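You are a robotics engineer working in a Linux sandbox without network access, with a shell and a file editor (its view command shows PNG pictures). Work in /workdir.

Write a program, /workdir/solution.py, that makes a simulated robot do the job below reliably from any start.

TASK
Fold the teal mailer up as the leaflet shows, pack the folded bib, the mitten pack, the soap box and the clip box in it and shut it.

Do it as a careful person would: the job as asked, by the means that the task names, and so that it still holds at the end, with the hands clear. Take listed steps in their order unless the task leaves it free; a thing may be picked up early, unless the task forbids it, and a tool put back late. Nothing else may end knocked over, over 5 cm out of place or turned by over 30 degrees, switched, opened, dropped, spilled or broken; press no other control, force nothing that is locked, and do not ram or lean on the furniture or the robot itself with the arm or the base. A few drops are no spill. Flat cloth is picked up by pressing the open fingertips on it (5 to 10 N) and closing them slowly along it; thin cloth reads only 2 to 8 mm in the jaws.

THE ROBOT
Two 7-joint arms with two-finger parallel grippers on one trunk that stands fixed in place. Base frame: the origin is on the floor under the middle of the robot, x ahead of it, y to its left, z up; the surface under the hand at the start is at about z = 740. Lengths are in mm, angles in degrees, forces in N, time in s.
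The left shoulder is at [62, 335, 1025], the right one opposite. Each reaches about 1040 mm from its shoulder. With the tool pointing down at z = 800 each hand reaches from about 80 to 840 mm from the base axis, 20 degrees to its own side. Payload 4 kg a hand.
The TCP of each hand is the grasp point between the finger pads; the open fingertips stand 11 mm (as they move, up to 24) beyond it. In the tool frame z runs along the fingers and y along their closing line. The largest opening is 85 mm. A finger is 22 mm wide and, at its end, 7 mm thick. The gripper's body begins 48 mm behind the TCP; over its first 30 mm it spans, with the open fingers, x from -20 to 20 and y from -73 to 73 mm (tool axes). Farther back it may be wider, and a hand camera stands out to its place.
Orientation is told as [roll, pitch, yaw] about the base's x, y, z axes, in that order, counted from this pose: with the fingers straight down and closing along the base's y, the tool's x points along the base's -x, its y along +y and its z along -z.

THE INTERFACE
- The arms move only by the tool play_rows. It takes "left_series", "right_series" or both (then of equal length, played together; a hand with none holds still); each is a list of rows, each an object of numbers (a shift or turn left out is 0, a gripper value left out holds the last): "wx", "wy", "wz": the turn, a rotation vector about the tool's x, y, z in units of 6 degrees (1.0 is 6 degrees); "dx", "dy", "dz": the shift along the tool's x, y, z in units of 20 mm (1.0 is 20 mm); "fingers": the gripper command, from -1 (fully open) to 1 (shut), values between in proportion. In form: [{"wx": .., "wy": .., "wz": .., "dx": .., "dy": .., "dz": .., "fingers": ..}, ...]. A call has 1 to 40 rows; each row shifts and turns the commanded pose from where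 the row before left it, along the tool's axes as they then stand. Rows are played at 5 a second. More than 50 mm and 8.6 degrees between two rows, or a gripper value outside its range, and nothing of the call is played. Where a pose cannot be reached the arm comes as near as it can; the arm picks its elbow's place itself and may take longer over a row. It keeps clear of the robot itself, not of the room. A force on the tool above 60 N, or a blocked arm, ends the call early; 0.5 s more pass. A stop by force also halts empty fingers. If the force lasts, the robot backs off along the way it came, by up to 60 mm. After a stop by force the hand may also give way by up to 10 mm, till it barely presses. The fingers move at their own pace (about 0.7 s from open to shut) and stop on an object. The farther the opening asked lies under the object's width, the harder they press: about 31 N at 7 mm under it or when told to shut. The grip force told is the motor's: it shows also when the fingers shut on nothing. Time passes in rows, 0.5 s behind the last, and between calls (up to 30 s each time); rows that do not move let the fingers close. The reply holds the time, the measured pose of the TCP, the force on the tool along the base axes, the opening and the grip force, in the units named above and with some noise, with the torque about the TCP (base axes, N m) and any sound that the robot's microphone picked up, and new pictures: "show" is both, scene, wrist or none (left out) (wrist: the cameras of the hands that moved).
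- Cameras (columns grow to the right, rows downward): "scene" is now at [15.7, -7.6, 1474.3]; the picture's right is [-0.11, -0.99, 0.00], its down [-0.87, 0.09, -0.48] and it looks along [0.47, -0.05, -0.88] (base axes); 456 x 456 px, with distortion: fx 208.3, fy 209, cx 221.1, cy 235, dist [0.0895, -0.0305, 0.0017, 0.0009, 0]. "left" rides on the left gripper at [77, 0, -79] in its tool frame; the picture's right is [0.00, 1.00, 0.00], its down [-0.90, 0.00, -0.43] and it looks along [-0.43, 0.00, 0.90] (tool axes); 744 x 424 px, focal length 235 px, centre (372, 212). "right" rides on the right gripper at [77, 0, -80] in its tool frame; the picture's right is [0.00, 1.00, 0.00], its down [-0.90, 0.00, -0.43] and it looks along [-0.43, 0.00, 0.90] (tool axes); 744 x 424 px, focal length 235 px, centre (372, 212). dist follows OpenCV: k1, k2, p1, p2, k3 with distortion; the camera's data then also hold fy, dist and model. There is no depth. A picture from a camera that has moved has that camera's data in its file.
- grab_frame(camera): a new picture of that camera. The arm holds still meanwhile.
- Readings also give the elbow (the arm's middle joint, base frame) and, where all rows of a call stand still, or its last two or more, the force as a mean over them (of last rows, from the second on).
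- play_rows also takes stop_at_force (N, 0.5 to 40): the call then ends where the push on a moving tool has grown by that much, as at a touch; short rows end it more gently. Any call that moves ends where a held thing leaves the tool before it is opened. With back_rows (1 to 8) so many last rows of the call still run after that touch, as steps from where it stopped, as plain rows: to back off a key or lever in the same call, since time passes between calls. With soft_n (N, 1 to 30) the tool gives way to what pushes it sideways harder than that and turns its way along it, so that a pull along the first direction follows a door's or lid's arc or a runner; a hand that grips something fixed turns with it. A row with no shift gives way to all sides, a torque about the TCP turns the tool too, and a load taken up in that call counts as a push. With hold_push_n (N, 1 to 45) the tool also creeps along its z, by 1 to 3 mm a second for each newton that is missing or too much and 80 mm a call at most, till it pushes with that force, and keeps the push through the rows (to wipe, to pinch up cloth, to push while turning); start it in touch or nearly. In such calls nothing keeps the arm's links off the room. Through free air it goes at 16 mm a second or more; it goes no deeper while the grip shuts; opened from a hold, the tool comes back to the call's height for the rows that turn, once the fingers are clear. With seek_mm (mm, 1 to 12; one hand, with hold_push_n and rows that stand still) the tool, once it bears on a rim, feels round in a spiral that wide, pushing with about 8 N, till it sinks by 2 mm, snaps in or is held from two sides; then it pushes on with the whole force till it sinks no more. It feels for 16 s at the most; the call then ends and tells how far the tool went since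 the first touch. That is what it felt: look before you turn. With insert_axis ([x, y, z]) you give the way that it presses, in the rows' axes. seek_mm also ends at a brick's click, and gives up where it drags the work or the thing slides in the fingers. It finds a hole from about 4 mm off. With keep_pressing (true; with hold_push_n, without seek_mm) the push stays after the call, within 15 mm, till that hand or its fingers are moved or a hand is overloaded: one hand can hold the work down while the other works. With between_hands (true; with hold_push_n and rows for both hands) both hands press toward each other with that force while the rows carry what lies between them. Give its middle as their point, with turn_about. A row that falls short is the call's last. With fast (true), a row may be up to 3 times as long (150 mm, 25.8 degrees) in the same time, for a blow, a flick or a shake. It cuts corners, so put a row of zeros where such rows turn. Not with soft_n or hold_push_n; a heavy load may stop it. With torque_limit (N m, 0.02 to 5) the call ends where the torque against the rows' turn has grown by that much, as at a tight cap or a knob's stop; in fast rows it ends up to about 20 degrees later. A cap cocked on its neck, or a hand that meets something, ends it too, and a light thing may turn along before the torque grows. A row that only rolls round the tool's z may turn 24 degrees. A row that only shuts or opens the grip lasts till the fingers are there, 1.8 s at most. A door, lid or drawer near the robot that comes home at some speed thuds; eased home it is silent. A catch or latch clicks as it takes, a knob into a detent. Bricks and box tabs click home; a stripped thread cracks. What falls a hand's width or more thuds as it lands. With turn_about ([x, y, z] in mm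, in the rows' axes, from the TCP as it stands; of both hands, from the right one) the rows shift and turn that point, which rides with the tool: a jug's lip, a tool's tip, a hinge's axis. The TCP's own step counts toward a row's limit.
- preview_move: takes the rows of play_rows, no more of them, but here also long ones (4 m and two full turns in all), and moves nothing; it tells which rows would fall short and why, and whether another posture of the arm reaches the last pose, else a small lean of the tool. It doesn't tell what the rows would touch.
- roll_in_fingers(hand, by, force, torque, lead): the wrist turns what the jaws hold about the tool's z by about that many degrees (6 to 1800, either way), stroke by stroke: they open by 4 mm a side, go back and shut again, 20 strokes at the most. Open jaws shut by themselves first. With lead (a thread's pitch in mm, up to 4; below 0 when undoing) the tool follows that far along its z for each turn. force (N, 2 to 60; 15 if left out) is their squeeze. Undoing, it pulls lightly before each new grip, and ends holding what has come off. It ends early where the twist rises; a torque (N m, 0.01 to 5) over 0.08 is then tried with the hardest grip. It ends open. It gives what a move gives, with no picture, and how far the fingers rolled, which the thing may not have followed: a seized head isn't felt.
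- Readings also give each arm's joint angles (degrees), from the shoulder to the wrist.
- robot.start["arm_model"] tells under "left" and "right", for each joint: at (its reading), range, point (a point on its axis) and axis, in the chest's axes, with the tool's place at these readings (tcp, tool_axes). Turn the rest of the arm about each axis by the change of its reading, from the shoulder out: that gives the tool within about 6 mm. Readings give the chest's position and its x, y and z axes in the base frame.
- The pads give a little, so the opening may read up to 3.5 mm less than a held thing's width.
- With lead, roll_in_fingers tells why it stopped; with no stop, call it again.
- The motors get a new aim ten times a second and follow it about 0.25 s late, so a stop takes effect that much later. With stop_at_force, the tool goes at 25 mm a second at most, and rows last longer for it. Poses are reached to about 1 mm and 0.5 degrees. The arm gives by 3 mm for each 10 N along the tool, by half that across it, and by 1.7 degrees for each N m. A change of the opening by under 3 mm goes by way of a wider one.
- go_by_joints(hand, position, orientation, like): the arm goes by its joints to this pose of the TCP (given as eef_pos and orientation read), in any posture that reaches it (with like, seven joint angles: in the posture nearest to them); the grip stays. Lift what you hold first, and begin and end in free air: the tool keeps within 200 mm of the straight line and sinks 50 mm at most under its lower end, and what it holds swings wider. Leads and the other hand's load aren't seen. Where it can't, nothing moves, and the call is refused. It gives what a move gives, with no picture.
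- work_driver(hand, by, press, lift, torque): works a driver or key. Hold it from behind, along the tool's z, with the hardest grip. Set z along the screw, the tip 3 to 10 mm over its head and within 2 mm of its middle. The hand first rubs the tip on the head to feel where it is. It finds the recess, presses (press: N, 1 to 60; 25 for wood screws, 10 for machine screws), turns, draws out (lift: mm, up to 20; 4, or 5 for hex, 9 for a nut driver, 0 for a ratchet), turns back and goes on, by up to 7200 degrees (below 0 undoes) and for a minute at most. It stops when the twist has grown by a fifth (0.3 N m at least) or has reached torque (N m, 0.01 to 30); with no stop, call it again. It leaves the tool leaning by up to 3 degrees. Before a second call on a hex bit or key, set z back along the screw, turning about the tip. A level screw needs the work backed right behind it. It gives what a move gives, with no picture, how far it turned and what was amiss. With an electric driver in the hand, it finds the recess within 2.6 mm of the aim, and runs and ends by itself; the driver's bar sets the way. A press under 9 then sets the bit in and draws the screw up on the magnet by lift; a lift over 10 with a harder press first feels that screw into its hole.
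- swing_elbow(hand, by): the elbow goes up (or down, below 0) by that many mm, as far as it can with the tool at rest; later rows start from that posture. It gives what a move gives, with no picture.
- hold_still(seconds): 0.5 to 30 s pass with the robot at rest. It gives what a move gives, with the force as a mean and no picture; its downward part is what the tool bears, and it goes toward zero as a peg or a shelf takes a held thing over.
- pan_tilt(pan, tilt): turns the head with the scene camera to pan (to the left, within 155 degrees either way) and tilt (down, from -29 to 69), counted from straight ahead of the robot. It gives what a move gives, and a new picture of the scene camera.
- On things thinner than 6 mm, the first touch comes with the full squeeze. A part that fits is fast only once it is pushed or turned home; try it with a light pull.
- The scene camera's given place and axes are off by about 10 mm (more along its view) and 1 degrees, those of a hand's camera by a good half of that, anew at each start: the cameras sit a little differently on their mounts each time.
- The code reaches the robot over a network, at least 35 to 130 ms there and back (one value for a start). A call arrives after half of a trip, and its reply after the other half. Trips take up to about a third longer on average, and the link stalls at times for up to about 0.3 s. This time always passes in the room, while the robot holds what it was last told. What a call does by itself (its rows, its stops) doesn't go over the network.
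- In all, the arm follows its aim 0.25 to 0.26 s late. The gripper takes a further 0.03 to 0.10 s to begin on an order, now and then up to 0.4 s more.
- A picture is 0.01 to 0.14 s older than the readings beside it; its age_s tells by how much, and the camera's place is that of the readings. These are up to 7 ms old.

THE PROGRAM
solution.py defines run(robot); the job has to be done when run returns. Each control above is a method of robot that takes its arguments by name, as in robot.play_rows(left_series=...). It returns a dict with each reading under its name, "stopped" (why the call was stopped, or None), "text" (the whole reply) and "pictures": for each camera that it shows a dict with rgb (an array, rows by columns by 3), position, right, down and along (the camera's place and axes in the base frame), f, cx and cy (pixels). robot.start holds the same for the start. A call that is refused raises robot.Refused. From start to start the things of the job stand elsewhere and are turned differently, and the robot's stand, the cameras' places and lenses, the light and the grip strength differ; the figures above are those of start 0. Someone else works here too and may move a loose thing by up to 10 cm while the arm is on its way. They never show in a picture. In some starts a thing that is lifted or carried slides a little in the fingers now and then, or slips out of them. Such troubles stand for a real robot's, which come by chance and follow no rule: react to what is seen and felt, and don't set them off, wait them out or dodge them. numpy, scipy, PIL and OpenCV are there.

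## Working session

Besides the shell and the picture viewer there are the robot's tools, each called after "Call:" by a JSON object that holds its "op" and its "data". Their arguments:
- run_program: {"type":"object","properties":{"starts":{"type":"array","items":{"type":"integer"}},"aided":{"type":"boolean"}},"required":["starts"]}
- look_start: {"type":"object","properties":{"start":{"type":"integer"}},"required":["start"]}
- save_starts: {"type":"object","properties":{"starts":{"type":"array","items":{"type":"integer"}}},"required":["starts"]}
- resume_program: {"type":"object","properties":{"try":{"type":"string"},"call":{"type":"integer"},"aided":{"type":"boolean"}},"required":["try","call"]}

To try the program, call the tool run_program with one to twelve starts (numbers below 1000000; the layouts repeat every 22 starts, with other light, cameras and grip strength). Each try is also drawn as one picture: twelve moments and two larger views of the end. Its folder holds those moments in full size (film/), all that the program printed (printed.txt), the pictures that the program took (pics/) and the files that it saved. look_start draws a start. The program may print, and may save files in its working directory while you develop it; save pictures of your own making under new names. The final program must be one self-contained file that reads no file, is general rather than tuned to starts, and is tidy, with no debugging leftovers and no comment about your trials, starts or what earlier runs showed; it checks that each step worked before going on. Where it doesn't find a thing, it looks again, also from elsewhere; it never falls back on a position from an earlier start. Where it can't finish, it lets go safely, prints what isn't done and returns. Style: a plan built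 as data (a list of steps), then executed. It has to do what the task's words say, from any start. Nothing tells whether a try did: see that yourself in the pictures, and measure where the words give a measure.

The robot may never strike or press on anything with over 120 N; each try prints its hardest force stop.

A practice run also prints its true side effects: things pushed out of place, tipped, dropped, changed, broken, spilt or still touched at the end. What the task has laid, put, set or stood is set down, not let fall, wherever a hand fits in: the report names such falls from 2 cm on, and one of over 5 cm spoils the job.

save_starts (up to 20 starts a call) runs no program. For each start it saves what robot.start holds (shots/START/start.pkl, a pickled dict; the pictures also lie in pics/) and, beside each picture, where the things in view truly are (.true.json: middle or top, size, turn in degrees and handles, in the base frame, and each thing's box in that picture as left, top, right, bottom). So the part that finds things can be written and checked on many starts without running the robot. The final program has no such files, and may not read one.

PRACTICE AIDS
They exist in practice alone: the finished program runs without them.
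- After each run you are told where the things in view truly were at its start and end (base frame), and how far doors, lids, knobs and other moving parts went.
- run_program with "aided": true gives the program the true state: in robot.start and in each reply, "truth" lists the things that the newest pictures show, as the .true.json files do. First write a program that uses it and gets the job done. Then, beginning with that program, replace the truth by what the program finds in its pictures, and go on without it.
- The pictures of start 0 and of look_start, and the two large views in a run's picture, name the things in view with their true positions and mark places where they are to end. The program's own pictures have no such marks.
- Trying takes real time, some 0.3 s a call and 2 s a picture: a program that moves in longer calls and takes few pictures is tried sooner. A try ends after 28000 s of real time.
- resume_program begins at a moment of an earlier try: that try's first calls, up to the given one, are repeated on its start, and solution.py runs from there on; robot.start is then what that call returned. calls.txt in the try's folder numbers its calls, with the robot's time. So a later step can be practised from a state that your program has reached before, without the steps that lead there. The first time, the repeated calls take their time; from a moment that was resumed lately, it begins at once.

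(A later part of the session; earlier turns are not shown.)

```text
truly, at the end (base frame, mm): teal mailer middle [484.0, -7.0, 741.0], turned -95.0 degrees; folded bib middle [496.0, 53.0, 751.0], turned 173.0 degrees; teal mailer inside top [488.0, -7.0, 743.0], turned -95.0 degrees; mitten pack middle [488.0, -70.0, 751.0], turned -1.0 degrees; soap box middle [512.0, -9.0, 752.0], turned -95.0 degrees; clip box middle [467.0, -5.0, 751.0], turned 87.0 degrees; teal mailer left lid wing middle [508.0, 81.0, 853.0], turned to 95.4 degrees (shut 90.0, open 0.0); teal mailer left wall top middle [492.0, 93.0, 804.0], turned to 90.9 degrees (shut 90.0, open 0.0); teal mailer left outer wall middle [492.0, 96.0, 773.0], turned to 89.6 degrees (shut 90.0, open 0.0); teal mailer left inner wall middle [492.0, 89.0, 773.0], turned to 88.4 degrees (shut 90.0, open 0.0); teal mailer lid middle [523.0, -10.0, 860.0], turned to 18.3 degrees (shut 90.0, open 0.0); teal mailer tuck flap middle [476.0, -6.0, 919.0], turned to 61.9 degrees (shut 90.0, open 0.0); teal mailer back wall middle [543.0, -12.0, 773.0], turned to 91.2 degrees (shut 90.0, open 0.0); teal mailer front wall middle [423.0, -2.0, 773.0], turned to 89.3 degrees (shut 90.0, open 0.0); teal mailer right lid wing middle [493.0, -99.0, 853.0], turned to 93.0 degrees (shut 90.0, open 0.0); teal mailer right wall top middle [476.0, -107.0, 804.0], turned to 91.0 degrees (shut 90.0, open 0.0)
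truly, parts that move: teal mailer left inner wall turns from 90 (shut) to 0 (open) degrees: 0 at the start, 0 to 108.8 on the way, 88.4 at the end; teal mailer left wall top turns from 90 (shut) to 0 (open) degrees: 0 at the start, -0.5 to 99.2 on the way, 90.9 at the end; teal mailer left front ear turns from 90 (shut) to 0 (open) degrees: -0 at the start, -0 to 154.3 on the way, 89.8 at the end; teal mailer left outer wall turns from 90 (shut) to 0 (open) degrees: -0 at the start, -0.5 to 90.4 on the way, 89.6 at the end; teal mailer right inner wall turns from 90 (shut) to 0 (open) degrees: 0 at the start, 0 to 109.7 on the way, 88.3 at the end; teal mailer right wall top turns from 90 (shut) to 0 (open) degrees: 0 at the start, 0 to 99.1 on the way, 91 at the end; teal mailer right outer wall turns from 90 (shut) to 0 (open) degrees: -0 at the start, -0 to 90.3 on the way, 89.6 at the end; teal mailer left back ear turns from 90 (shut) to 0 (open) degrees: 0 at the start, -27.9 to 146.2 on the way, 89.5 at the end
30 shut the lid TROUBLE the lid stands ajar

start 8: the program ran to its end; ended at 54 s after 16 calls; force stops 0; side effects: none; picture: runs/057_start8/film.png
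truly, at the start (base frame, mm): teal mailer middle [610.0, -25.0, 741.0], turned -86.0 degrees; folded bib middle [503.0, 356.0, 748.0], turned -126.0 degrees; teal mailer inside top [614.0, -25.0, 743.0], turned -86.0 degrees; mitten pack middle [809.0, 231.0, 748.0], turned -75.0 degrees; soap box middle [599.0, -396.0, 749.0], turned -94.0 degrees; clip box middle [498.0, -324.0, 748.0], turned -127.0 degrees; teal mailer left inner wall middle [596.0, 179.0, 741.0], turned to 0.0 degrees (shut 90.0, open 0.0); teal mailer left front ear middle [511.0, 95.0, 741.0], turned to -0.0 degrees (shut 90.0, open 0.0); teal mailer left wall top middle [598.0, 144.0, 741.0], turned to 0.0 degrees (shut 90.0, open 0.0); teal mailer left outer wall middle [601.0, 110.0, 741.0], turned to -0.0 degrees (shut 90.0, open 0.0); teal mailer right front ear middle [528.0, -158.0, 741.0], turned to -0.0 degrees (shut 90.0, open 0.0); teal mailer left back ear middle [692.0, 108.0, 741.0], turned to 0.0 degrees (shut 90.0, open 0.0); teal mailer front wall middle [518.0, -31.0, 741.0], turned to 0.0 degrees (shut 90.0, open 0.0); teal mailer right outer wall middle [619.0, -160.0, 741.0], turned to -0.0 degrees (shut 90.0, open 0.0); teal mailer right wall top middle [621.0, -195.0, 741.0], turned to 0.0 degrees (shut 90.0, open 0.0); teal mailer right inner wall middle [624.0, -229.0, 741.0], turned to 0.0 degrees (shut 90.0, open 0.0)
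truly, at the end (base frame, mm): teal mailer middle [610.0, -25.0, 741.0], turned -86.0 degrees; folded bib middle [503.0, 356.0, 748.0], turned -126.0 degrees; teal mailer inside top [614.0, -25.0, 743.0], turned -86.0 degrees; mitten pack middle [809.0, 231.0, 748.0], turned -75.0 degrees; soap box middle [599.0, -396.0, 749.0], turned -94.0 degrees; clip box middle [498.0, -324.0, 748.0], turned -127.0 degrees; teal mailer right wall top middle [621.0, -195.0, 741.0], turned to 0.0 degrees (shut 90.0, open 0.0); teal mailer right inner wall middle [624.0, -229.0, 741.0], turned to 0.0 degrees (shut 90.0, open 0.0); teal mailer right outer wall middle [619.0, -160.0, 741.0], turned to -0.0 degrees (shut 90.0, open 0.0); teal mailer right back ear middle [709.0, -146.0, 741.0], turned to 0.0 degrees (shut 90.0, open 0.0); teal mailer left inner wall middle [596.0, 179.0, 741.0], turned to 0.0 degrees (shut 90.0, open 0.0); teal mailer left wall top middle [598.0, 144.0, 741.0], turned to 0.0 degrees (shut 90.0, open 0.0); teal mailer left back ear middle [692.0, 108.0, 741.0], turned to 0.0 degrees (shut 90.0, open 0.0); teal mailer left outer wall middle [601.0, 110.0, 741.0], turned to -0.0 degrees (shut 90.0, open 0.0); teal mailer right front ear middle [528.0, -158.0, 741.0], turned to -0.0 degrees (shut 90.0, open 0.0); teal mailer right lid wing middle [801.0, -128.0, 741.0], turned to 0.0 degrees (shut 90.0, open 0.0)
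truly, parts that move: teal mailer left inner wall turns from 90 (shut) to 0 (open) degrees: 0 at the start, 0 to 0 on the way, 0 at the end; teal mailer left front ear turns from 90 (shut) to 0 (open) degrees: -0 at the start, -0 to -0 on the way, -0 at the end; teal mailer left wall top turns from 90 (shut) to 0 (open) degrees: 0 at the start, 0 to 0 on the way, 0 at the end; teal mailer left outer wall turns from 90 (shut) to 0 (open) degrees: -0 at the start, -0 to -0 on the way, -0 at the end; teal mailer right front ear turns from 90 (shut) to 0 (open) degrees: -0 at the start, -0 to -0 on the way, -0 at the end; teal mailer left back ear turns from 90 (shut) to 0 (open) degrees: 0 at the start, 0 to 0 on the way, 0 at the end; teal mailer front wall turns from 90 (shut) to 0 (open) degrees: 0 at the start, 0 to 0 on the way, 0 at the end; teal mailer right outer wall turns from 90 (shut) to 0 (open) degrees: -0 at the start, -0 to -0 on the way, -0 at the end
0 find the mailer and the goods TROUBLE the mailer, the table edge or one of the goods is not to be found

start 9: the program ran to its end; ended at 87 s after 17 calls; force stops 0; side effects: none; picture: runs/057_start9/film.png
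truly, at the start (base frame, mm): teal mailer middle [572.0, 102.0, 741.0], turned -76.0 degrees; folded bib middle [653.0, 400.0, 748.0], turned 82.0 degrees; teal mailer inside top [576.0, 103.0, 743.0], turned -76.0 degrees; mitten pack middle [759.0, 367.0, 748.0], turned -27.0 degrees; soap box middle [555.0, -213.0, 749.0], turned -55.0 degrees; clip box middle [758.0, -184.0, 748.0], turned 172.0 degrees; teal mailer right front ear middle [516.0, -43.0, 741.0], turned to -0.0 degrees (shut 90.0, open 0.0); teal mailer right wall top middle [615.0, -62.0, 741.0], turned to 0.0 degrees (shut 90.0, open 0.0); teal mailer right inner wall middle [623.0, -95.0, 741.0], turned to 0.0 degrees (shut 90.0, open 0.0); teal mailer right outer wall middle [606.0, -28.0, 741.0], turned to -0.0 degrees (shut 90.0, open 0.0); teal mailer left inner wall middle [521.0, 300.0, 741.0], turned to 0.0 degrees (shut 90.0, open 0.0); teal mailer left wall top middle [530.0, 267.0, 741.0], turned to 0.0 degrees (shut 90.0, open 0.0); teal mailer left front ear middle [453.0, 203.0, 741.0], turned to -0.0 degrees (shut 90.0, open 0.0); teal mailer left outer wall middle [539.0, 233.0, 741.0], turned to -0.0 degrees (shut 90.0, open 0.0); teal mailer front wall middle [484.0, 79.0, 741.0], turned to 0.0 degrees (shut 90.0, open 0.0); teal mailer right back ear middle [692.0, 2.0, 741.0], turned to 0.0 degrees (shut 90.0, open 0.0)
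truly, at the end (base frame, mm): teal mailer middle [572.0, 102.0, 741.0], turned -76.0 degrees; folded bib middle [653.0, 400.0, 748.0], turned 82.0 degrees; teal mailer inside top [576.0, 103.0, 743.0], turned -76.0 degrees; mitten pack middle [759.0, 367.0, 748.0], turned -27.0 degrees; soap box middle [555.0, -213.0, 749.0], turned -55.0 degrees; clip box middle [758.0, -184.0, 748.0], turned 172.0 degrees; teal mailer left back ear middle [629.0, 248.0, 741.0], turned to 0.0 degrees (shut 90.0, open 0.0); teal mailer back wall middle [662.0, 125.0, 741.0], turned to -0.0 degrees (shut 90.0, open 0.0); teal mailer left lid wing middle [721.0, 260.0, 741.0], turned to 0.0 degrees (shut 90.0, open 0.0); teal mailer lid middle [749.0, 148.0, 741.0], turned to -0.0 degrees (shut 90.0, open 0.0); teal mailer right inner wall middle [623.0, -95.0, 741.0], turned to 0.0 degrees (shut 90.0, open 0.0); teal mailer left outer wall middle [539.0, 233.0, 741.0], turned to -0.0 degrees (shut 90.0, open 0.0); teal mailer right wall top middle [615.0, -62.0, 741.0], turned to 0.0 degrees (shut 90.0, open 0.0); teal mailer left wall top middle [530.0, 267.0, 741.0], turned to 0.0 degrees (shut 90.0, open 0.0); teal mailer tuck flap middle [833.0, 170.0, 741.0], turned to -0.0 degrees (shut 90.0, open 0.0); teal mailer left inner wall middle [521.0, 300.0, 741.0], turned to 0.0 degrees (shut 90.0, open 0.0)
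truly, parts that move: teal mailer right front ear turns from 90 (shut) to 0 (open) degrees: -0 at the start, -0 to -0 on the way, -0 at the end; teal mailer right wall top turns from 90 (shut) to 0 (open) degrees: 0 at the start, 0 to 0 on the way, 0 at the end; teal mailer right inner wall turns from 90 (shut) to 0 (open) degrees: 0 at the start, 0 to 0 on the way, 0 at the end; teal mailer right outer wall turns from 90 (shut) to 0 (open) degrees: -0 at the start, -0 to -0 on the way, -0 at the end; teal mailer left inner wall turns from 90 (shut) to 0 (open) degrees: 0 at the start, 0 to 0 on the way, 0 at the end; teal mailer left wall top turns from 90 (shut) to 0 (open) degrees: 0 at the start, 0 to 0 on the way, 0 at the end; teal mailer left front ear turns from 90 (shut) to 0 (open) degrees: -0 at the start, -0 to -0 on the way, -0 at the end; teal mailer left outer wall turns from 90 (shut) to 0 (open) degrees: -0 at the start, -0 to -0 on the way, -0 at the end
1 set aside goods that lie in the way TROUBLE go_by_joints was refused: it found no way there; nothing moved

start 10: the program ran to its end; ended at 1556 s after 457 calls; force stops 0; side effects: none; picture: runs/057_start10/film.png
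truly, at the start (base frame, mm): teal mailer middle [591.0, -21.0, 741.0], turned -81.0 degrees; folded bib middle [596.0, 281.0, 748.0], turned 155.0 degrees; teal mailer inside top [595.0, -21.0, 743.0], turned -81.0 degrees; mitten pack middle [490.0, 304.0, 748.0], turned 153.0 degrees; soap box middle [655.0, -479.0, 749.0], turned 62.0 degrees; clip box middle [655.0, -354.0, 748.0], turned 122.0 degrees; teal mailer left wall top middle [565.0, 146.0, 741.0], turned to 0.0 degrees (shut 90.0, open 0.0); teal mailer left inner wall middle [560.0, 180.0, 741.0], turned to 0.0 degrees (shut 90.0, open 0.0); teal mailer left outer wall middle [570.0, 112.0, 741.0], turned to -0.0 degrees (shut 90.0, open 0.0); teal mailer left front ear middle [482.0, 90.0, 741.0], turned to -0.0 degrees (shut 90.0, open 0.0); teal mailer left back ear middle [661.0, 118.0, 741.0], turned to 0.0 degrees (shut 90.0, open 0.0); teal mailer front wall middle [501.0, -36.0, 741.0], turned to 0.0 degrees (shut 90.0, open 0.0); teal mailer back wall middle [682.0, -7.0, 741.0], turned to -0.0 degrees (shut 90.0, open 0.0); teal mailer right front ear middle [521.0, -161.0, 741.0], turned to -0.0 degrees (shut 90.0, open 0.0); teal mailer left lid wing middle [755.0, 121.0, 741.0], turned to 0.0 degrees (shut 90.0, open 0.0); teal mailer right outer wall middle [612.0, -155.0, 741.0], turned to -0.0 degrees (shut 90.0, open 0.0)
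truly, at the end (base frame, mm): teal mailer middle [510.0, -48.0, 741.0], turned -94.0 degrees; folded bib middle [522.0, 13.0, 751.0], turned -7.0 degrees; teal mailer inside top [514.0, -48.0, 743.0], turned -94.0 degrees; mitten pack middle [513.0, -107.0, 751.0], turned 0.0 degrees; soap box middle [539.0, -51.0, 752.0], turned 85.0 degrees; clip box middle [488.0, -47.0, 751.0], turned -94.0 degrees; teal mailer right wall top middle [503.0, -148.0, 805.0], turned to 89.7 degrees (shut 90.0, open 0.0); teal mailer left wall top middle [516.0, 52.0, 805.0], turned to 89.2 degrees (shut 90.0, open 0.0); teal mailer right outer wall middle [503.0, -151.0, 773.0], turned to 89.6 degrees (shut 90.0, open 0.0); teal mailer right front ear middle [467.0, -146.0, 774.0], turned to 89.5 degrees (shut 90.0, open 0.0); teal mailer right lid wing middle [504.0, -139.0, 779.0], turned to 93.0 degrees (shut 90.0, open 0.0); teal mailer right inner wall middle [503.0, -144.0, 774.0], turned to 89.7 degrees (shut 90.0, open 0.0); teal mailer right back ear middle [536.0, -150.0, 771.0], turned to 89.5 degrees (shut 90.0, open 0.0); teal mailer left outer wall middle [516.0, 55.0, 773.0], turned to 89.6 degrees (shut 90.0, open 0.0); teal mailer left lid wing middle [516.0, 42.0, 779.0], turned to 94.6 degrees (shut 90.0, open 0.0); teal mailer lid middle [510.0, -48.0, 802.0], turned to 91.0 degrees (shut 90.0, open 0.0)
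truly, parts that move: teal mailer left wall top turns from 90 (shut) to 0 (open) degrees: 0 at the start, -0.5 to 99.1 on the way, 89.2 at the end; teal mailer left inner wall turns from 90 (shut) to 0 (open) degrees: 0 at the start, 0 to 110.1 on the way, 90.1 at the end; teal mailer left outer wall turns from 90 (shut) to 0 (open) degrees: -0 at the start, -0.1 to 90.4 on the way, 89.6 at the end; teal mailer left front ear turns from 90 (shut) to 0 (open) degrees: -0 at the start, -0 to 154.8 on the way, 89.6 at the end; teal mailer left back ear turns from 90 (shut) to 0 (open) degrees: 0 at the start, -48.7 to 147.7 on the way, 89.5 at the end; teal mailer front wall turns from 90 (shut) to 0 (open) degrees: 0 at the start, 0 to 90.4 on the way, 84.4 at the end; teal mailer back wall turns from 90 (shut) to 0 (open) degrees: -0 at the start, -0 to 153.1 on the way, 91.2 at the end; teal mailer right front ear turns from 90 (shut) to 0 (open) degrees: -0 at the start, -0 to 151.8 on the way, 89.5 at the end
done 2116s

start 11: the program ran to its end; ended at 1601 s after 496 calls; force stops 0; side effects: none; picture: runs/057_start11/film.png
truly, at the start (base frame, mm): teal mailer middle [586.0, -6.0, 741.0], turned 145.0 degrees; folded bib middle [577.0, 258.0, 748.0], turned 150.0 degrees; teal mailer inside top [584.0, -9.0, 743.0], turned 145.0 degrees; mitten pack middle [724.0, 333.0, 748.0], turned 74.0 degrees; soap box middle [554.0, -338.0, 749.0], turned 98.0 degrees; clip box middle [642.0, -323.0, 748.0], turned 19.0 degrees; teal mailer right front ear middle [535.0, 142.0, 741.0], turned to -0.0 degrees (shut 90.0, open 0.0); teal mailer right wall top middle [448.0, 93.0, 741.0], turned to -0.0 degrees (shut 90.0, open 0.0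); teal mailer right inner wall middle [420.0, 112.0, 741.0], turned to -0.0 degrees (shut 90.0, open 0.0); teal mailer right outer wall middle [476.0, 72.0, 741.0], turned to -0.0 degrees (shut 90.0, open 0.0); teal mailer front wall middle [639.0, 69.0, 741.0], turned to 0.0 degrees (shut 90.0, open 0.0); teal mailer right back ear middle [430.0, -6.0, 741.0], turned to 0.0 degrees (shut 90.0, open 0.0); teal mailer tuck flap middle [431.0, -225.0, 741.0], turned to -0.0 degrees (shut 90.0, open 0.0); teal mailer lid middle [481.0, -154.0, 741.0], turned to -0.0 degrees (shut 90.0, open 0.0); teal mailer left lid wing middle [575.0, -222.0, 741.0], turned to 0.0 degrees (shut 90.0, open 0.0); teal mailer back wall middle [533.0, -81.0, 741.0], turned to -0.0 degrees (shut 90.0, open 0.0)
truly, at the end (base frame, mm): teal mailer middle [516.0, 10.0, 741.0], turned -93.0 degrees; folded bib middle [532.0, 68.0, 751.0], turned -7.0 degrees; teal mailer inside top [520.0, 10.0, 743.0], turned -93.0 degrees; mitten pack middle [523.0, -51.0, 751.0], turned 1.0 degrees; soap box middle [543.0, 8.0, 752.0], turned -94.0 degrees; clip box middle [499.0, 12.0, 751.0], turned 87.0 degrees; teal mailer right wall top middle [511.0, -90.0, 805.0], turned to 88.6 degrees (shut 90.0, open 0.0); teal mailer left wall top middle [522.0, 110.0, 804.0], turned to 92.0 degrees (shut 90.0, open 0.0); teal mailer right outer wall middle [511.0, -93.0, 773.0], turned to 89.6 degrees (shut 90.0, open 0.0); teal mailer right front ear middle [474.0, -88.0, 774.0], turned to 89.5 degrees (shut 90.0, open 0.0); teal mailer right inner wall middle [511.0, -86.0, 774.0], turned to 90.8 degrees (shut 90.0, open 0.0); teal mailer right lid wing middle [512.0, -80.0, 779.0], turned to 95.5 degrees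 (shut 90.0, open 0.0); teal mailer left outer wall middle [522.0, 113.0, 773.0], turned to 89.6 degrees (shut 90.0, open 0.0); teal mailer left lid wing middle [521.0, 100.0, 779.0], turned to 94.5 degrees (shut 90.0, open 0.0); teal mailer left inner wall middle [521.0, 106.0, 773.0], turned to 87.4 degrees (shut 90.0, open 0.0); teal mailer lid middle [516.0, 10.0, 802.0], turned to 91.0 degrees (shut 90.0, open 0.0)
truly, parts that move: teal mailer right front ear turns from 90 (shut) to 0 (open) degrees: -0 at the start, -0 to 153.5 on the way, 89.5 at the end; teal mailer right wall top turns from 90 (shut) to 0 (open) degrees: -0 at the start, -0 to 99.4 on the way, 88.6 at the end; teal mailer right inner wall turns from 90 (shut) to 0 (open) degrees: -0 at the start, -0 to 108.1 on the way, 90.8 at the end; teal mailer right outer wall turns from 90 (shut) to 0 (open) degrees: -0 at the start, -0.8 to 90.3 on the way, 89.6 at the end; teal mailer front wall turns from 90 (shut) to 0 (open) degrees: 0 at the start, 0 to 90.6 on the way, 84.9 at the end; teal mailer right back ear turns from 90 (shut) to 0 (open) degrees: 0 at the start, -44.2 to 151.1 on the way, 89.5 at the end; teal mailer tuck flap turns from 90 (shut) to 0 (open) degrees: -0 at the start, -0 to 103.2 on the way, 88.5 at the end; teal mailer lid turns from 90 (shut) to 0 (open) degrees: -0 at the start, -5.6 to 91 on the way, 91 at the end
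done 2084s

start 12: the program ran to its end; ended at 799 s after 214 calls; force stops 0; side effects: gift mailer front is still touched; picture: runs/057_start12/film.png
truly, at the start (base frame, mm): teal mailer middle [559.0, 204.0, 741.0], turned -146.0 degrees; folded bib middle [683.0, 436.0, 748.0], turned -172.0 degrees; teal mailer inside top [561.0, 201.0, 743.0], turned -146.0 degrees; mitten pack middle [444.0, 435.0, 748.0], turned 61.0 degrees; soap box middle [659.0, -159.0, 749.0], turned 112.0 degrees; clip box middle [465.0, -91.0, 748.0], turned -60.0 degrees; teal mailer right inner wall middle [389.0, 90.0, 741.0], turned to 0.0 degrees (shut 90.0, open 0.0); teal mailer right wall top middle [418.0, 109.0, 741.0], turned to -0.0 degrees (shut 90.0, open 0.0); teal mailer right back ear middle [504.0, 58.0, 741.0], turned to 0.0 degrees (shut 90.0, open 0.0); teal mailer right outer wall middle [447.0, 129.0, 741.0], turned to -0.0 degrees (shut 90.0, open 0.0); teal mailer right lid wing middle [566.0, -12.0, 741.0], turned to 0.0 degrees (shut 90.0, open 0.0); teal mailer front wall middle [507.0, 280.0, 741.0], turned to 0.0 degrees (shut 90.0, open 0.0); teal mailer right front ear middle [403.0, 208.0, 741.0], turned to -0.0 degrees (shut 90.0, open 0.0); teal mailer left front ear middle [613.0, 351.0, 741.0], turned to -0.0 degrees (shut 90.0, open 0.0); teal mailer back wall middle [610.0, 128.0, 741.0], turned to -0.0 degrees (shut 90.0, open 0.0); teal mailer lid middle [661.0, 53.0, 741.0], turned to -0.0 degrees (shut 90.0, open 0.0)
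truly, at the end (base frame, mm): teal mailer middle [564.0, 3.0, 742.0], turned -85.0 degrees; folded bib middle [683.0, 436.0, 748.0], turned -172.0 degrees; teal mailer inside top [568.0, 3.0, 743.0], turned -85.0 degrees; mitten pack middle [444.0, 435.0, 748.0], turned 61.0 degrees; soap box middle [556.0, -352.0, 749.0], turned 0.0 degrees; clip box middle [664.0, -316.0, 748.0], turned 180.0 degrees; teal mailer left front ear middle [522.0, 99.0, 772.0], turned to 91.3 degrees (shut 90.0, open 0.0); teal mailer front wall middle [503.0, -2.0, 773.0], turned to 89.0 degrees (shut 90.0, open 0.0); teal mailer left outer wall middle [553.0, 137.0, 742.0], turned to 0.1 degrees (shut 90.0, open 0.0); teal mailer left back ear middle [594.0, 108.0, 775.0], turned to 85.1 degrees (shut 90.0, open 0.0); teal mailer left wall top middle [550.0, 172.0, 742.0], turned to -0.0 degrees (shut 90.0, open 0.0); teal mailer back wall middle [629.0, 8.0, 773.0], turned to 81.9 degrees (shut 90.0, open 0.0); teal mailer left inner wall middle [547.0, 206.0, 742.0], turned to 0.4 degrees (shut 90.0, open 0.0); teal mailer left lid wing middle [632.0, 124.0, 863.0], turned to 0.1 degrees (shut 90.0, open 0.0); teal mailer lid middle [641.0, 9.0, 862.0], turned to 0.2 degrees (shut 90.0, open 0.0); teal mailer right lid wing middle [651.0, -106.0, 863.0], turned to 0.2 degrees (shut 90.0, open 0.0)
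truly, parts that move: teal mailer right inner wall turns from 90 (shut) to 0 (open) degrees: 0 at the start, 0 to 0 on the way, -0 at the end; teal mailer right wall top turns from 90 (shut) to 0 (open) degrees: -0 at the start, -0 to -0 on the way, -0 at the end; teal mailer right back ear turns from 90 (shut) to 0 (open) degrees: 0 at the start, -47.1 to 0.1 on the way, -25.5 at the end; teal mailer right outer wall turns from 90 (shut) to 0 (open) degrees: -0 at the start, -0 to 0.3 on the way, 0 at the end; teal mailer right lid wing turns from 90 (shut) to 0 (open) degrees: 0 at the start, 0 to 0.2 on the way, 0.2 at the end; teal mailer front wall turns from 90 (shut) to 0 (open) degrees: 0 at the start, 0 to 89.1 on the way, 89 at the end; teal mailer right front ear turns from 90 (shut) to 0 (open) degrees: -0 at the start, -0 to -0 on the way, 0 at the end; teal mailer left front ear turns from 90 (shut) to 0 (open) degrees: -0 at the start, -0 to 153.8 on the way, 91.3 at the end
10 fold the right back ear in TROUBLE go_by_joints was refused: it found no way there; nothing moved

start 13: the program ran to its end; ended at 435 s after 128 calls; force stops 0; side effects: none; picture: runs/057_start13/film.png
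truly, at the start (base frame, mm): teal mailer middle [498.0, -16.0, 741.0], turned -69.0 degrees; folded bib middle [511.0, 327.0, 748.0], turned 178.0 degrees; teal mailer inside top [502.0, -14.0, 743.0], turned -69.0 degrees; mitten pack middle [690.0, 302.0, 748.0], turned -34.0 degrees; soap box middle [555.0, -378.0, 749.0], turned -69.0 degrees; clip box middle [734.0, -165.0, 748.0], turned -105.0 degrees; teal mailer left inner wall middle [425.0, 175.0, 741.0], turned to 0.0 degrees (shut 90.0, open 0.0); teal mailer left wall top middle [437.0, 143.0, 741.0], turned to 0.0 degrees (shut 90.0, open 0.0); teal mailer left back ear middle [537.0, 135.0, 741.0], turned to 0.0 degrees (shut 90.0, open 0.0); teal mailer left outer wall middle [450.0, 110.0, 741.0], turned to -0.0 degrees (shut 90.0, open 0.0); teal mailer left lid wing middle [628.0, 158.0, 741.0], turned to 0.0 degrees (shut 90.0, open 0.0); teal mailer right front ear middle [459.0, -167.0, 741.0], turned to -0.0 degrees (shut 90.0, open 0.0); teal mailer front wall middle [413.0, -49.0, 741.0], turned to 0.0 degrees (shut 90.0, open 0.0); teal mailer left front ear middle [368.0, 70.0, 741.0], turned to -0.0 degrees (shut 90.0, open 0.0); teal mailer right outer wall middle [547.0, -142.0, 741.0], turned to -0.0 degrees (shut 90.0, open 0.0); teal mailer right wall top middle [559.0, -174.0, 741.0], turned to 0.0 degrees (shut 90.0, open 0.0)
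truly, at the end (base frame, mm): teal mailer middle [498.0, -16.0, 741.0], turned -69.0 degrees; folded bib middle [511.0, 327.0, 748.0], turned 178.0 degrees; teal mailer inside top [502.0, -14.0, 743.0], turned -69.0 degrees; mitten pack middle [690.0, 302.0, 748.0], turned -34.0 degrees; soap box middle [555.0, -378.0, 749.0], turned -69.0 degrees; clip box middle [734.0, -165.0, 748.0], turned -105.0 degrees; teal mailer left lid wing middle [628.0, 158.0, 741.0], turned to 0.0 degrees (shut 90.0, open 0.0); teal mailer right inner wall middle [572.0, -206.0, 741.0], turned to 0.0 degrees (shut 90.0, open 0.0); teal mailer right wall top middle [559.0, -174.0, 741.0], turned to 0.0 degrees (shut 90.0, open 0.0); teal mailer right back ear middle [629.0, -102.0, 741.0], turned to 0.0 degrees (shut 90.0, open 0.0); teal mailer right outer wall middle [547.0, -142.0, 741.0], turned to -0.0 degrees (shut 90.0, open 0.0); teal mailer tuck flap middle [750.0, 81.0, 741.0], turned to -0.0 degrees (shut 90.0, open 0.0); teal mailer left back ear middle [537.0, 135.0, 741.0], turned to 0.0 degrees (shut 90.0, open 0.0); teal mailer right lid wing middle [711.0, -58.0, 741.0], turned to 0.0 degrees (shut 90.0, open 0.0); teal mailer lid middle [669.0, 50.0, 741.0], turned to -0.0 degrees (shut 90.0, open 0.0); mailer leaflet middle [912.0, -47.0, 873.0], turned -91.0 degrees
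truly, parts that move: teal mailer left inner wall turns from 90 (shut) to 0 (open) degrees: 0 at the start, 0 to 0 on the way, 0 at the end; teal mailer left wall top turns from 90 (shut) to 0 (open) degrees: 0 at the start, 0 to 0 on the way, 0 at the end; teal mailer left back ear turns from 90 (shut) to 0 (open) degrees: 0 at the start, 0 to 0 on the way, 0 at the end; teal mailer left outer wall turns from 90 (shut) to 0 (open) degrees: -0 at the start, -0 to -0 on the way, -0 at the end; teal mailer left lid wing turns from 90 (shut) to 0 (open) degrees: 0 at the start, 0 to 0 on the way, 0 at the end; teal mailer right front ear turns from 90 (shut) to 0 (open) degrees: -0 at the start, -0 to -0 on the way, -0 at the end; teal mailer front wall turns from 90 (shut) to 0 (open) degrees: 0 at the start, 0 to 0 on the way, 0 at the end; teal mailer left front ear turns from 90 (shut) to 0 (open) degrees: -0 at the start, -0 to -0 on the way, -0 at the end
1 set aside goods that lie in the way TROUBLE the folded bib is not to be picked up
```

```bash
cd /workdir; for s in 0 4 6 5 10 11; do echo == $s; sed -n '/^STEP 30/,$p' runs/057_start$s/log.txt | cut -c1-150 | grep -E "FIT|play r" | sed -n '1p;5,9p'; done
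```

```text
== 0
   445 FIT True sup 0.93/418 [ 27.7 516.3  -2.8] err[-1.3  1.3  0.2] t0 Ba=90/85 Li=-5/1 Tu=62/61 RW=94 LW=77/92 (1.6s)
450 1504s play r tip[ 31.4 -22.  103.5] F[-0.2 -0.2  6.8] w85.7 j7 19 oF[ 2.3 -2.9 17.8] stopped in row 5 (right hand): the force on the tool changed 
451 1509s play r tip[ 31.9 -27.3 106.6] F[-0.2  1.6  4.5] w85.7 j7 24 oF[ 3.  -4.3 19.4] stopped in row 22 (left hand): the held thing left the tool; 
452 1513s play r tip[ 34.  -31.  104.9] F[-1.2 14.2 17.1] w86.8 j7 26 oF[ 2.5 -4.7 19.7] 
454 1518s play r tip[ 34.7 -33.6 288. ] F[-0.4  0.1  0.4] w85.1 j7 39 oF[ 0.1  0.9 -0.4] 
   456 FIT False sup 0.04/233 [ 27.7 516.3  -2.8] err[-7.3 37.3  3.2] t0 Li=-5/19 Tu=90/62 RW=90/95 (3.6s)
== 4
   442 FIT True sup 0.94/439 [  2.9 516.6  -0.2] err[-1.1  0.6 -0.2] t0 Ba=90/84 Li=-6/1 Tu=62/60 RW=93 LW=74/95 (1.3s)
447 1490s play r tip[ 33.  -27.4 103.5] F[-0.6 -0.2  5.1] w85.6 j7 20 oF[ 4.5 -2.4 18.1] stopped in row 5 (right hand): the force on the tool changed 
448 1494s play r tip[ 33.3 -29.1 109. ] F[ 1.2 13.8 22.8] w87.5 j7 27 oF[ 4.8 -3.  19. ] 
451 1500s play r tip[ 34.4 -33.9 306.1] F[ 0.8 -0.2 -0.4] w85.2 j7 37 oF[-0.1 -0.2 -0.7] 
   453 FIT False sup 0.05/257 [  2.9 516.6  -0.2] err[-3.1 18.6  3.8] t0 Li=-6/21 Tu=90/61 LW=90/95 (3.8s)
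   453 FIT True sup 0.82/244 [  3.7 495.3  -3. ] err[-2.3 -2.7  1. ] t0 Li=25/21 Tu=90/61 LW=90/95 (3.8s)
== 6
   531 FIT True sup 0.95/434 [  2.6 520.6  -1.2] err[-0.4  0.6 -0.2] t0 Ba=90/85 Li=-6/1 Tu=64/62 RW=93 LW=79/96 (1.9s)
536 1707s play r tip[ 31.5 -21.9 103.7] F[0.2 0.4 6.5] w85.5 j7 20 oF[ 3.7 -3.4 19.4] stopped in row 4 (right hand): the force on the tool changed by 
537 1712s play r tip[ 32.1 -26.9 107. ] F[0.7 0.3 4.2] w85.5 j7 25 oF[ 3.5 -3.8 20.6] stopped in row 22 (left hand): the held thing left the tool; the
538 1716s play r tip[ 33.5 -36.3 105.7] F[ 1.3  4.5 20.9] w86.8 j7 28 oF[ 1.2 -0.9  0.6] 
540 1720s play r tip[ 32.4 -33.8 287.9] F[-0.3  0.7 -0.8] w85.2 j7 39 oF[ 0.5 -0.1 -0.3] 
   542 FIT False sup 0.05/218 [  2.6 520.6  -1.2] err[-4.4 36.6  3.8] t0 Li=-6/18 Tu=90/62 LW=90/95 (4.3s)
== 5
   443 FIT True sup 0.92/401 [  3.1 511.7  -1.9] err[-0.9  0.7  0.1] t0 Li=0/0 Tu=62/62 RW=93 LW=88/93 (1.8s)
448 1540s play r tip[ 35.1 -39.8  61.8] F[0.5 2.1 9.3] w86.0 j7 42 oF[ 3.7 -2.4 19.2] 
449 1543s play r tip[ 35.  -43.   90.8] F[-0.3 -0.8 -0.2] w85.1 j7 43 oF[ 3.1 -3.2 19.4] 
452 1548s play r tip[ 32.1 -43.1 288.4] F[-0.7  0.5 -0.2] w85.1 j7 46 oF[1.  0.1 0.1] 
   454 FIT True sup 0.86/199 [  6.5 508.8  -2.2] err[ 0.5 -2.2 -0.2] t0 Li=91/91 (3.9s)
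456 1559s play r tip[126.1 113.3 288.1] F[0.5 0.1 0.2] w85.1 j7 -31 oF[ 0.1  0.7 -0.1] 
== 10
   440 FIT True sup 0.92/396 [ 46.3 512.   -2.7] err[-0.7  1.   0.3] t0 Li=-1/1 Tu=63/62 RW=92 LW=85/95 (1.7s)
445 1518s play r tip[ 35.2 -42.   72.2] F[ 1.7 -0.   4.3] w85.9 j7 46 oF[ 2.  -1.6 19.4] 
446 1520s play r tip[ 35.  -40.   61.7] F[1.2 1.8 8.4] w86.4 j7 46 oF[ 1.8 -2.3 19.6] 
447 1524s play r tip[ 35.1 -44.4  91.7] F[0.9 0.2 0.7] w85.4 j7 47 oF[ 2.5 -2.4 20. ] 
449 1528s play r tip[ 35.9 -44.6 289.5] F[-0.1 -0.1 -1. ] w85.4 j7 50 oF[ 0.7 -0.5 -0.1] 
   451 FIT True sup 0.88/226 [ 49.2 507.9  -3.9] err[ 1.2 -2.1  0.1] t0 Fr=90/84 Li=90/91 LW=90/95 (3.8s)
== 11
   480 FIT True sup 0.91/397 [-12.5 516.3  -2.4] err[-0.5 -0.7 -0.4] t0 Li=1/1 Tu=63/63 RW=95 LW=88/95 (1.9s)
485 1565s play r tip[ 35.5 -40.4  61.5] F[2.3 2.4 9.5] w85.9 j7 24 oF[ 4.2 -1.7 18.8] 
486 1568s play r tip[ 35.1 -43.6  91.4] F[-0.8  0.1 -0.1] w84.9 j7 26 oF[ 4.  -2.2 18.6] 
488 1573s play r tip[ 35.7 -44.3 288. ] F[-0.8 -0.2 -0.8] w84.9 j7 34 oF[0.3 0.3 0. ] 
   490 FIT True sup 0.87/173 [ -9.8 514.5  -3.1] err[ 0.2 -1.5 -0.1] t0 Fr=90/85 Li=91/91 LW=90/94 (3.2s)
492 1584s play r tip[125.6 113.1 289.2] F[-0.5 -0.2  0.3] w84.9 j7 -32 oF[-0.2  0.9  0. ] 
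```

```bash
cd /workdir; for s in 0 5; do echo == $s; sed -n '/^STEP 30/,$p' runs/057_start$s/log.txt | cut -c1-230; done;  for s in 0 4 6 5; do echo == $s; sed -n '/^STEP 23/,/^STEP 30/p' runs/057_start$s/log.txt | grep FIT| cut -c1-150; done; ls runs/057_start0/film
```

```text
== 0
STEP 30 shut the lid call 436 real 1989s
438 1461s play l tip[169.5  38.1 289.3] F[ 0.2 -1.  -0.3] w40.4 j7 148 oF[ 0.3 -0.1  0.5] 
439 1474s go_b l tip[139.4 -12.  288.6] F[ 0.4  0.5 -0.3] w40.4 j7 -101 oF[ 0.  -0.1  0.2] 
440 1476s play l tip[109.4 -11.7 116.1] F[-0.1 -0.2  0.4] w40.4 j7 -97 oF[0.6 0.5 0.1] 
441 1477s play l tip[109.6 -11.   76.6] F[ 0.1  0.9 -0.2] w40.4 j7 -96 oF[0.3 0.2 0.4] 
442 1480s play l tip[108.6 -11.7  61.4] F[-0.2  0.1  0.6] w40.4 j7 -95 oF[-0.4 -0.1 -0.1] stopped in row 11 (left hand): the force on the tool changed by as much as was asked; the commanded pose now lies on the row's line, as far 
443 1482s play l tip[108.1 -11.2  60.8] F[ 1.8 -3.1 19.9] w41.3 j7 -94 oF[ 0.5  0.1 -0.2] 
444 1483s go_b r tip[169.6  37.  289.6] F[-0.1  0.3 -0.2] w84.7 j7 147 oF[ 1.5 -3.2 20. ] 
   445 FIT True sup 0.93/418 [ 27.7 516.3  -2.8] err[-1.3  1.3  0.2] t0 Ba=90/85 Li=-5/1 Tu=62/61 RW=94 LW=77/92 (1.6s)
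446 1486s play r tip[168.9  37.4 289.9] F[-0.1 -0.4 -1.1] w59.8 j7 147 oF[ 1.7 -2.  19.7] 
447 1492s go_b r tip[ 54.8  51.6 288.2] F[ 0.  -0.4  0.3] w59.8 j7 47 oF[ 1.1 -2.5 20.2] 
448 1500s play r tip[ 33.3 -14.  110.6] F[ 5.9  0.9 29.4] w85.2 j7 29 oF[ 1.2 -1.5 18.6] 
449 1502s play r tip[ 32.5 -24.  101.2] F[ 5.4 12.2 40.1] w87.6 j7 22 oF[ 2.9 -2.5 18.7] 
450 1504s play r tip[ 31.4 -22.  103.5] F[-0.2 -0.2  6.8] w85.7 j7 19 oF[ 2.3 -2.9 17.8] stopped in row 5 (right hand): the force on the tool changed by as much as was asked; the commanded pose now lies on the row's line, as far a
451 1509s play r tip[ 31.9 -27.3 106.6] F[-0.2  1.6  4.5] w85.7 j7 24 oF[ 3.  -4.3 19.4] stopped in row 22 (left hand): the held thing left the tool; the commanded pose is now the measured one
452 1513s play r tip[ 34.  -31.  104.9] F[-1.2 14.2 17.1] w86.8 j7 26 oF[ 2.5 -4.7 19.7] 
453 1515s play l tip[170.5 -17.6 136.2] F[ 0.2  0.4 -0.5] w40.1 j7 -92 oF[ 0.1  4.3 22.4] 
454 1518s play r tip[ 34.7 -33.6 288. ] F[-0.4  0.1  0.4] w85.1 j7 39 oF[ 0.1  0.9 -0.4] 
455 1522s go_b r tip[129.8 110.1 288.4] F[-0.7 -0.2  0.3] w85.1 j7 -29 oF[ 0.7 -0.1  0.1] 
   456 FIT False sup 0.04/233 [ 27.7 516.3  -2.8] err[-7.3 37.3  3.2] t0 Li=-5/19 Tu=90/62 RW=90/95 (3.6s)
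   456 FIT True sup 0.77/206 [ 33.1 477.5  -5.4] err[-1.9 -1.5  0.6] t0 Li=22/19 Tu=90/62 RW=90/95 (3.7s)
TROUBLE the lid stands ajar
== 5
STEP 30 shut the lid call 434 real 1971s
436 1497s play l tip[171.2  37.3 290. ] F[ 0.1 -0.2 -1.1] w40.4 j7 148 oF[-0.5  0.1  0. ] 
437 1510s go_b l tip[139.  -12.  288.6] F[ 0.1 -1.7  0.3] w40.4 j7 -85 oF[-0.5  0.1 -0.5] 
438 1512s play l tip[110.1 -10.6 112.7] F[0.  1.1 0.1] w40.4 j7 -72 oF[-0.4 -0.  -0.1] 
439 1513s play l tip[108.9 -11.5  77.8] F[ 0.5  0.8 -0.4] w40.4 j7 -69 oF[-0.9  0.1 -0.7] 
440 1516s play l tip[108.5 -10.7  62.5] F[ 1.4 -1.   1.3] w40.4 j7 -68 oF[-0.4 -0.1  0.2] stopped in row 11 (left hand): the force on the tool changed by as much as was asked; the commanded pose now lies on the row's line, as far 
441 1518s play l tip[108.  -10.9  61.8] F[ 2.5 -2.7 20.3] w41.1 j7 -67 oF[ 0.5 -0.6 -0.3] 
442 1519s go_b r tip[170.1  36.4 290.3] F[-0.2 -0.8  0.4] w85.1 j7 146 oF[ 1.2 -2.5 20. ] 
   443 FIT True sup 0.92/401 [  3.1 511.7  -1.9] err[-0.9  0.7  0.1] t0 Li=0/0 Tu=62/62 RW=93 LW=88/93 (1.8s)
444 1522s play r tip[171.4  37.3 289.9] F[ 0.3  0.5 -0.7] w60.4 j7 146 oF[ 2.5 -1.8 19.4] 
445 1527s go_b r tip[ 55.2  51.8 288.3] F[0.8 0.1 1.4] w60.4 j7 56 oF[ 2.1 -1.7 20.1] 
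446 1536s play r tip[ 33.9 -22.1  87.5] F[ 0.6 -1.2  6. ] w64.6 j7 45 oF[ 3.3 -3.1 21.5] 
447 1538s play r tip[ 34.9 -41.5  70.7] F[-0.7  2.1  2.3] w85.1 j7 43 oF[ 2.8 -3.4 19.6] 
448 1540s play r tip[ 35.1 -39.8  61.8] F[0.5 2.1 9.3] w86.0 j7 42 oF[ 3.7 -2.4 19.2] 
449 1543s play r tip[ 35.  -43.   90.8] F[-0.3 -0.8 -0.2] w85.1 j7 43 oF[ 3.1 -3.2 19.4] 
450 1544s play l tip[106.9 -11.5  61.9] F[ 0.2 -0.9  2.2] w40.0 j7 -67 oF[0.3 0.2 0.2] stopped in row 2 (left hand): the held thing left the tool; the commanded pose is now the measured one
451 1546s play l tip[167.8 -12.2 150.5] F[-0.  -0.3 -0.9] w40.0 j7 -69 oF[ 0.  -0.7 -0.3] 
452 1548s play r tip[ 32.1 -43.1 288.4] F[-0.7  0.5 -0.2] w85.1 j7 46 oF[1.  0.1 0.1] 
453 1553s go_b r tip[130.2 109.9 288.3] F[0.1 0.2 0.1] w85.1 j7 -31 oF[ 0.3 -0.1 -0.1] 
   454 FIT True sup 0.86/199 [  6.5 508.8  -2.2] err[ 0.5 -2.2 -0.2] t0 Li=91/91 (3.9s)
455 1558s play l tip[170.7 -10.3 150.1] F[ 0.9 -0.1 -0.4] w40.0 j7 -69 oF[-0.   0.2  0.7] 
456 1559s play r tip[126.1 113.3 288.1] F[0.5 0.1 0.2] w85.1 j7 -31 oF[ 0.1  0.7 -0.1] 
457 1560s play l tip[170.3 -11.2 200. ] F[-0.7  0.6  0.1] w40.0 j7 -73 oF[ 1.1 -0.3 -0.1] 
458 1562s play l tip[170.5 -11.9 288.6] F[-1.  -0.7 -1. ] w40.0 j7 -81 oF[ 0.  -0.4  0. ] 
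459 1571s go_b l tip[309.8  -0.5 289.8] F[-0.8  0.2 -0.1] w40.0 j7 83 oF[ 0.7 -0.1 -0.1] 
460 1576s go_b r tip[309.6   0.2 289.7] F[-0.2 -0.  -0.1] w85.1 j7 70 oF[-0.2  0.7 -0.2] 
== 0
   399 FIT True sup 0.91/310 [ 29.2 517.6  -2. ] err[1.2 1.6 0. ] t0 Li=-1/-1 LW=92 (3.0s)
   405 FIT True sup 0.97/323 [ 28.  517.1  -2.5] err[-0.   0.1 -0.5] t0 Li=-0/-1 LW=92/92 (1.7s)
   420 FIT True sup 0.92/269 [ 26.3 517.   -3.5] err[-2.7  2.  -0.5] t0 Li=-4/-1 RW=94 LW=94/92 (3.4s)
   431 FIT True sup 0.93/402 [ 27.9 516.   -3. ] err[-1.1  1.   0. ] t0 Ba=90/85 Li=-5/1 Tu=62 RW=94 LW=96/92 (2.0s)
   437 FIT True sup 0.94/499 [ 27.8 516.4  -2.6] err[-1.2  1.4  0.4] t0 Li=-5/1 Tu=62/61 RW=98/95 LW=93/92 (1.7s)
== 4
   396 FIT True sup 0.91/314 [  4.5 518.2   0.4] err[1.5 0.2 0.4] t0 Li=-2/-1 LW=94 (2.7s)
   402 FIT True sup 0.94/330 [  3.5 517.5  -0.4] err[ 0.5 -0.5 -0.4] t0 Li=-2/-1 LW=95/96 (1.9s)
   417 FIT True sup 0.93/280 [  1.5 516.9  -0.8] err[-1.5  0.9 -0.8] t0 Li=-4/-1 RW=92 LW=98/96 (2.1s)
   428 FIT True sup 0.94/404 [  2.1 516.7  -0.2] err[-0.9 -0.3 -0.2] t0 Ba=90/84 Li=-6/1 Tu=61 RW=93 LW=100/95 (2.0s)
   434 FIT True sup 0.93/506 [  2.6 516.6  -0.1] err[-0.4  0.6 -0.1] t0 Li=-6/1 Tu=61/60 RW=97/94 LW=96/95 (1.5s)
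== 6
   485 FIT True sup 0.93/310 [  3.6 519.   -0.8] err[0.6 1.  0.2] t1 Li=-1/-1 LW=96 (2.2s)
   491 FIT True sup 0.98/328 [  3.5 518.5  -1.2] err[ 0.5  0.5 -0.2] t0 Li=0/-1 LW=95/96 (1.6s)
   506 FIT True sup 0.94/276 [  0.8 520.7  -1.6] err[-1.2  0.7 -0.6] t0 Li=-3/-1 RW=92 LW=97/96 (2.8s)
   517 FIT True sup 0.95/408 [  2.1 520.4  -1.3] err[-0.9  0.4 -0.3] t0 Ba=90/85 Li=-6/1 Tu=64 RW=92 LW=99/96 (3.0s)
   523 FIT True sup 0.95/502 [  2.4 520.3  -1.1] err[-0.6  0.3 -0.1] t0 Li=-6/1 Tu=64/62 RW=96/93 LW=96/96 (1.4s)
== 5
   397 FIT True sup 0.93/315 [  6.1 510.   -1.4] err[1.1 0.  0.6] t0 Li=-2/-1 LW=93 (2.8s)
   403 FIT True sup 0.96/328 [  5.5 509.9  -1.9] err[ 0.5 -0.1  0.1] t0 Li=-1/-1 LW=93/93 (1.7s)
   418 FIT True sup 0.93/281 [  2.5 512.3  -2.6] err[-1.5  1.3 -0.6] t0 Li=-1/-1 RW=92 LW=95/93 (2.7s)
   429 FIT True sup 0.92/405 [  3.2 511.9  -1.9] err[-0.8  0.9  0.1] t0 Li=0/0 Tu=62 RW=93 LW=96/93 (3.3s)
   435 FIT True sup 0.96/498 [  4.7 511.2  -1.7] err[0.7 0.2 0.3] t0 Li=-0/0 Tu=62/62 RW=95/94 LW=94/93 (1.5s)
00_0s.png
01_67s.png
02_109s.png
03_159s.png
04_243s.png
05_366s.png
06_468s.png
07_654s.png
08_906s.png
09_1130s.png
10_1329s.png
11_1522s.png
```

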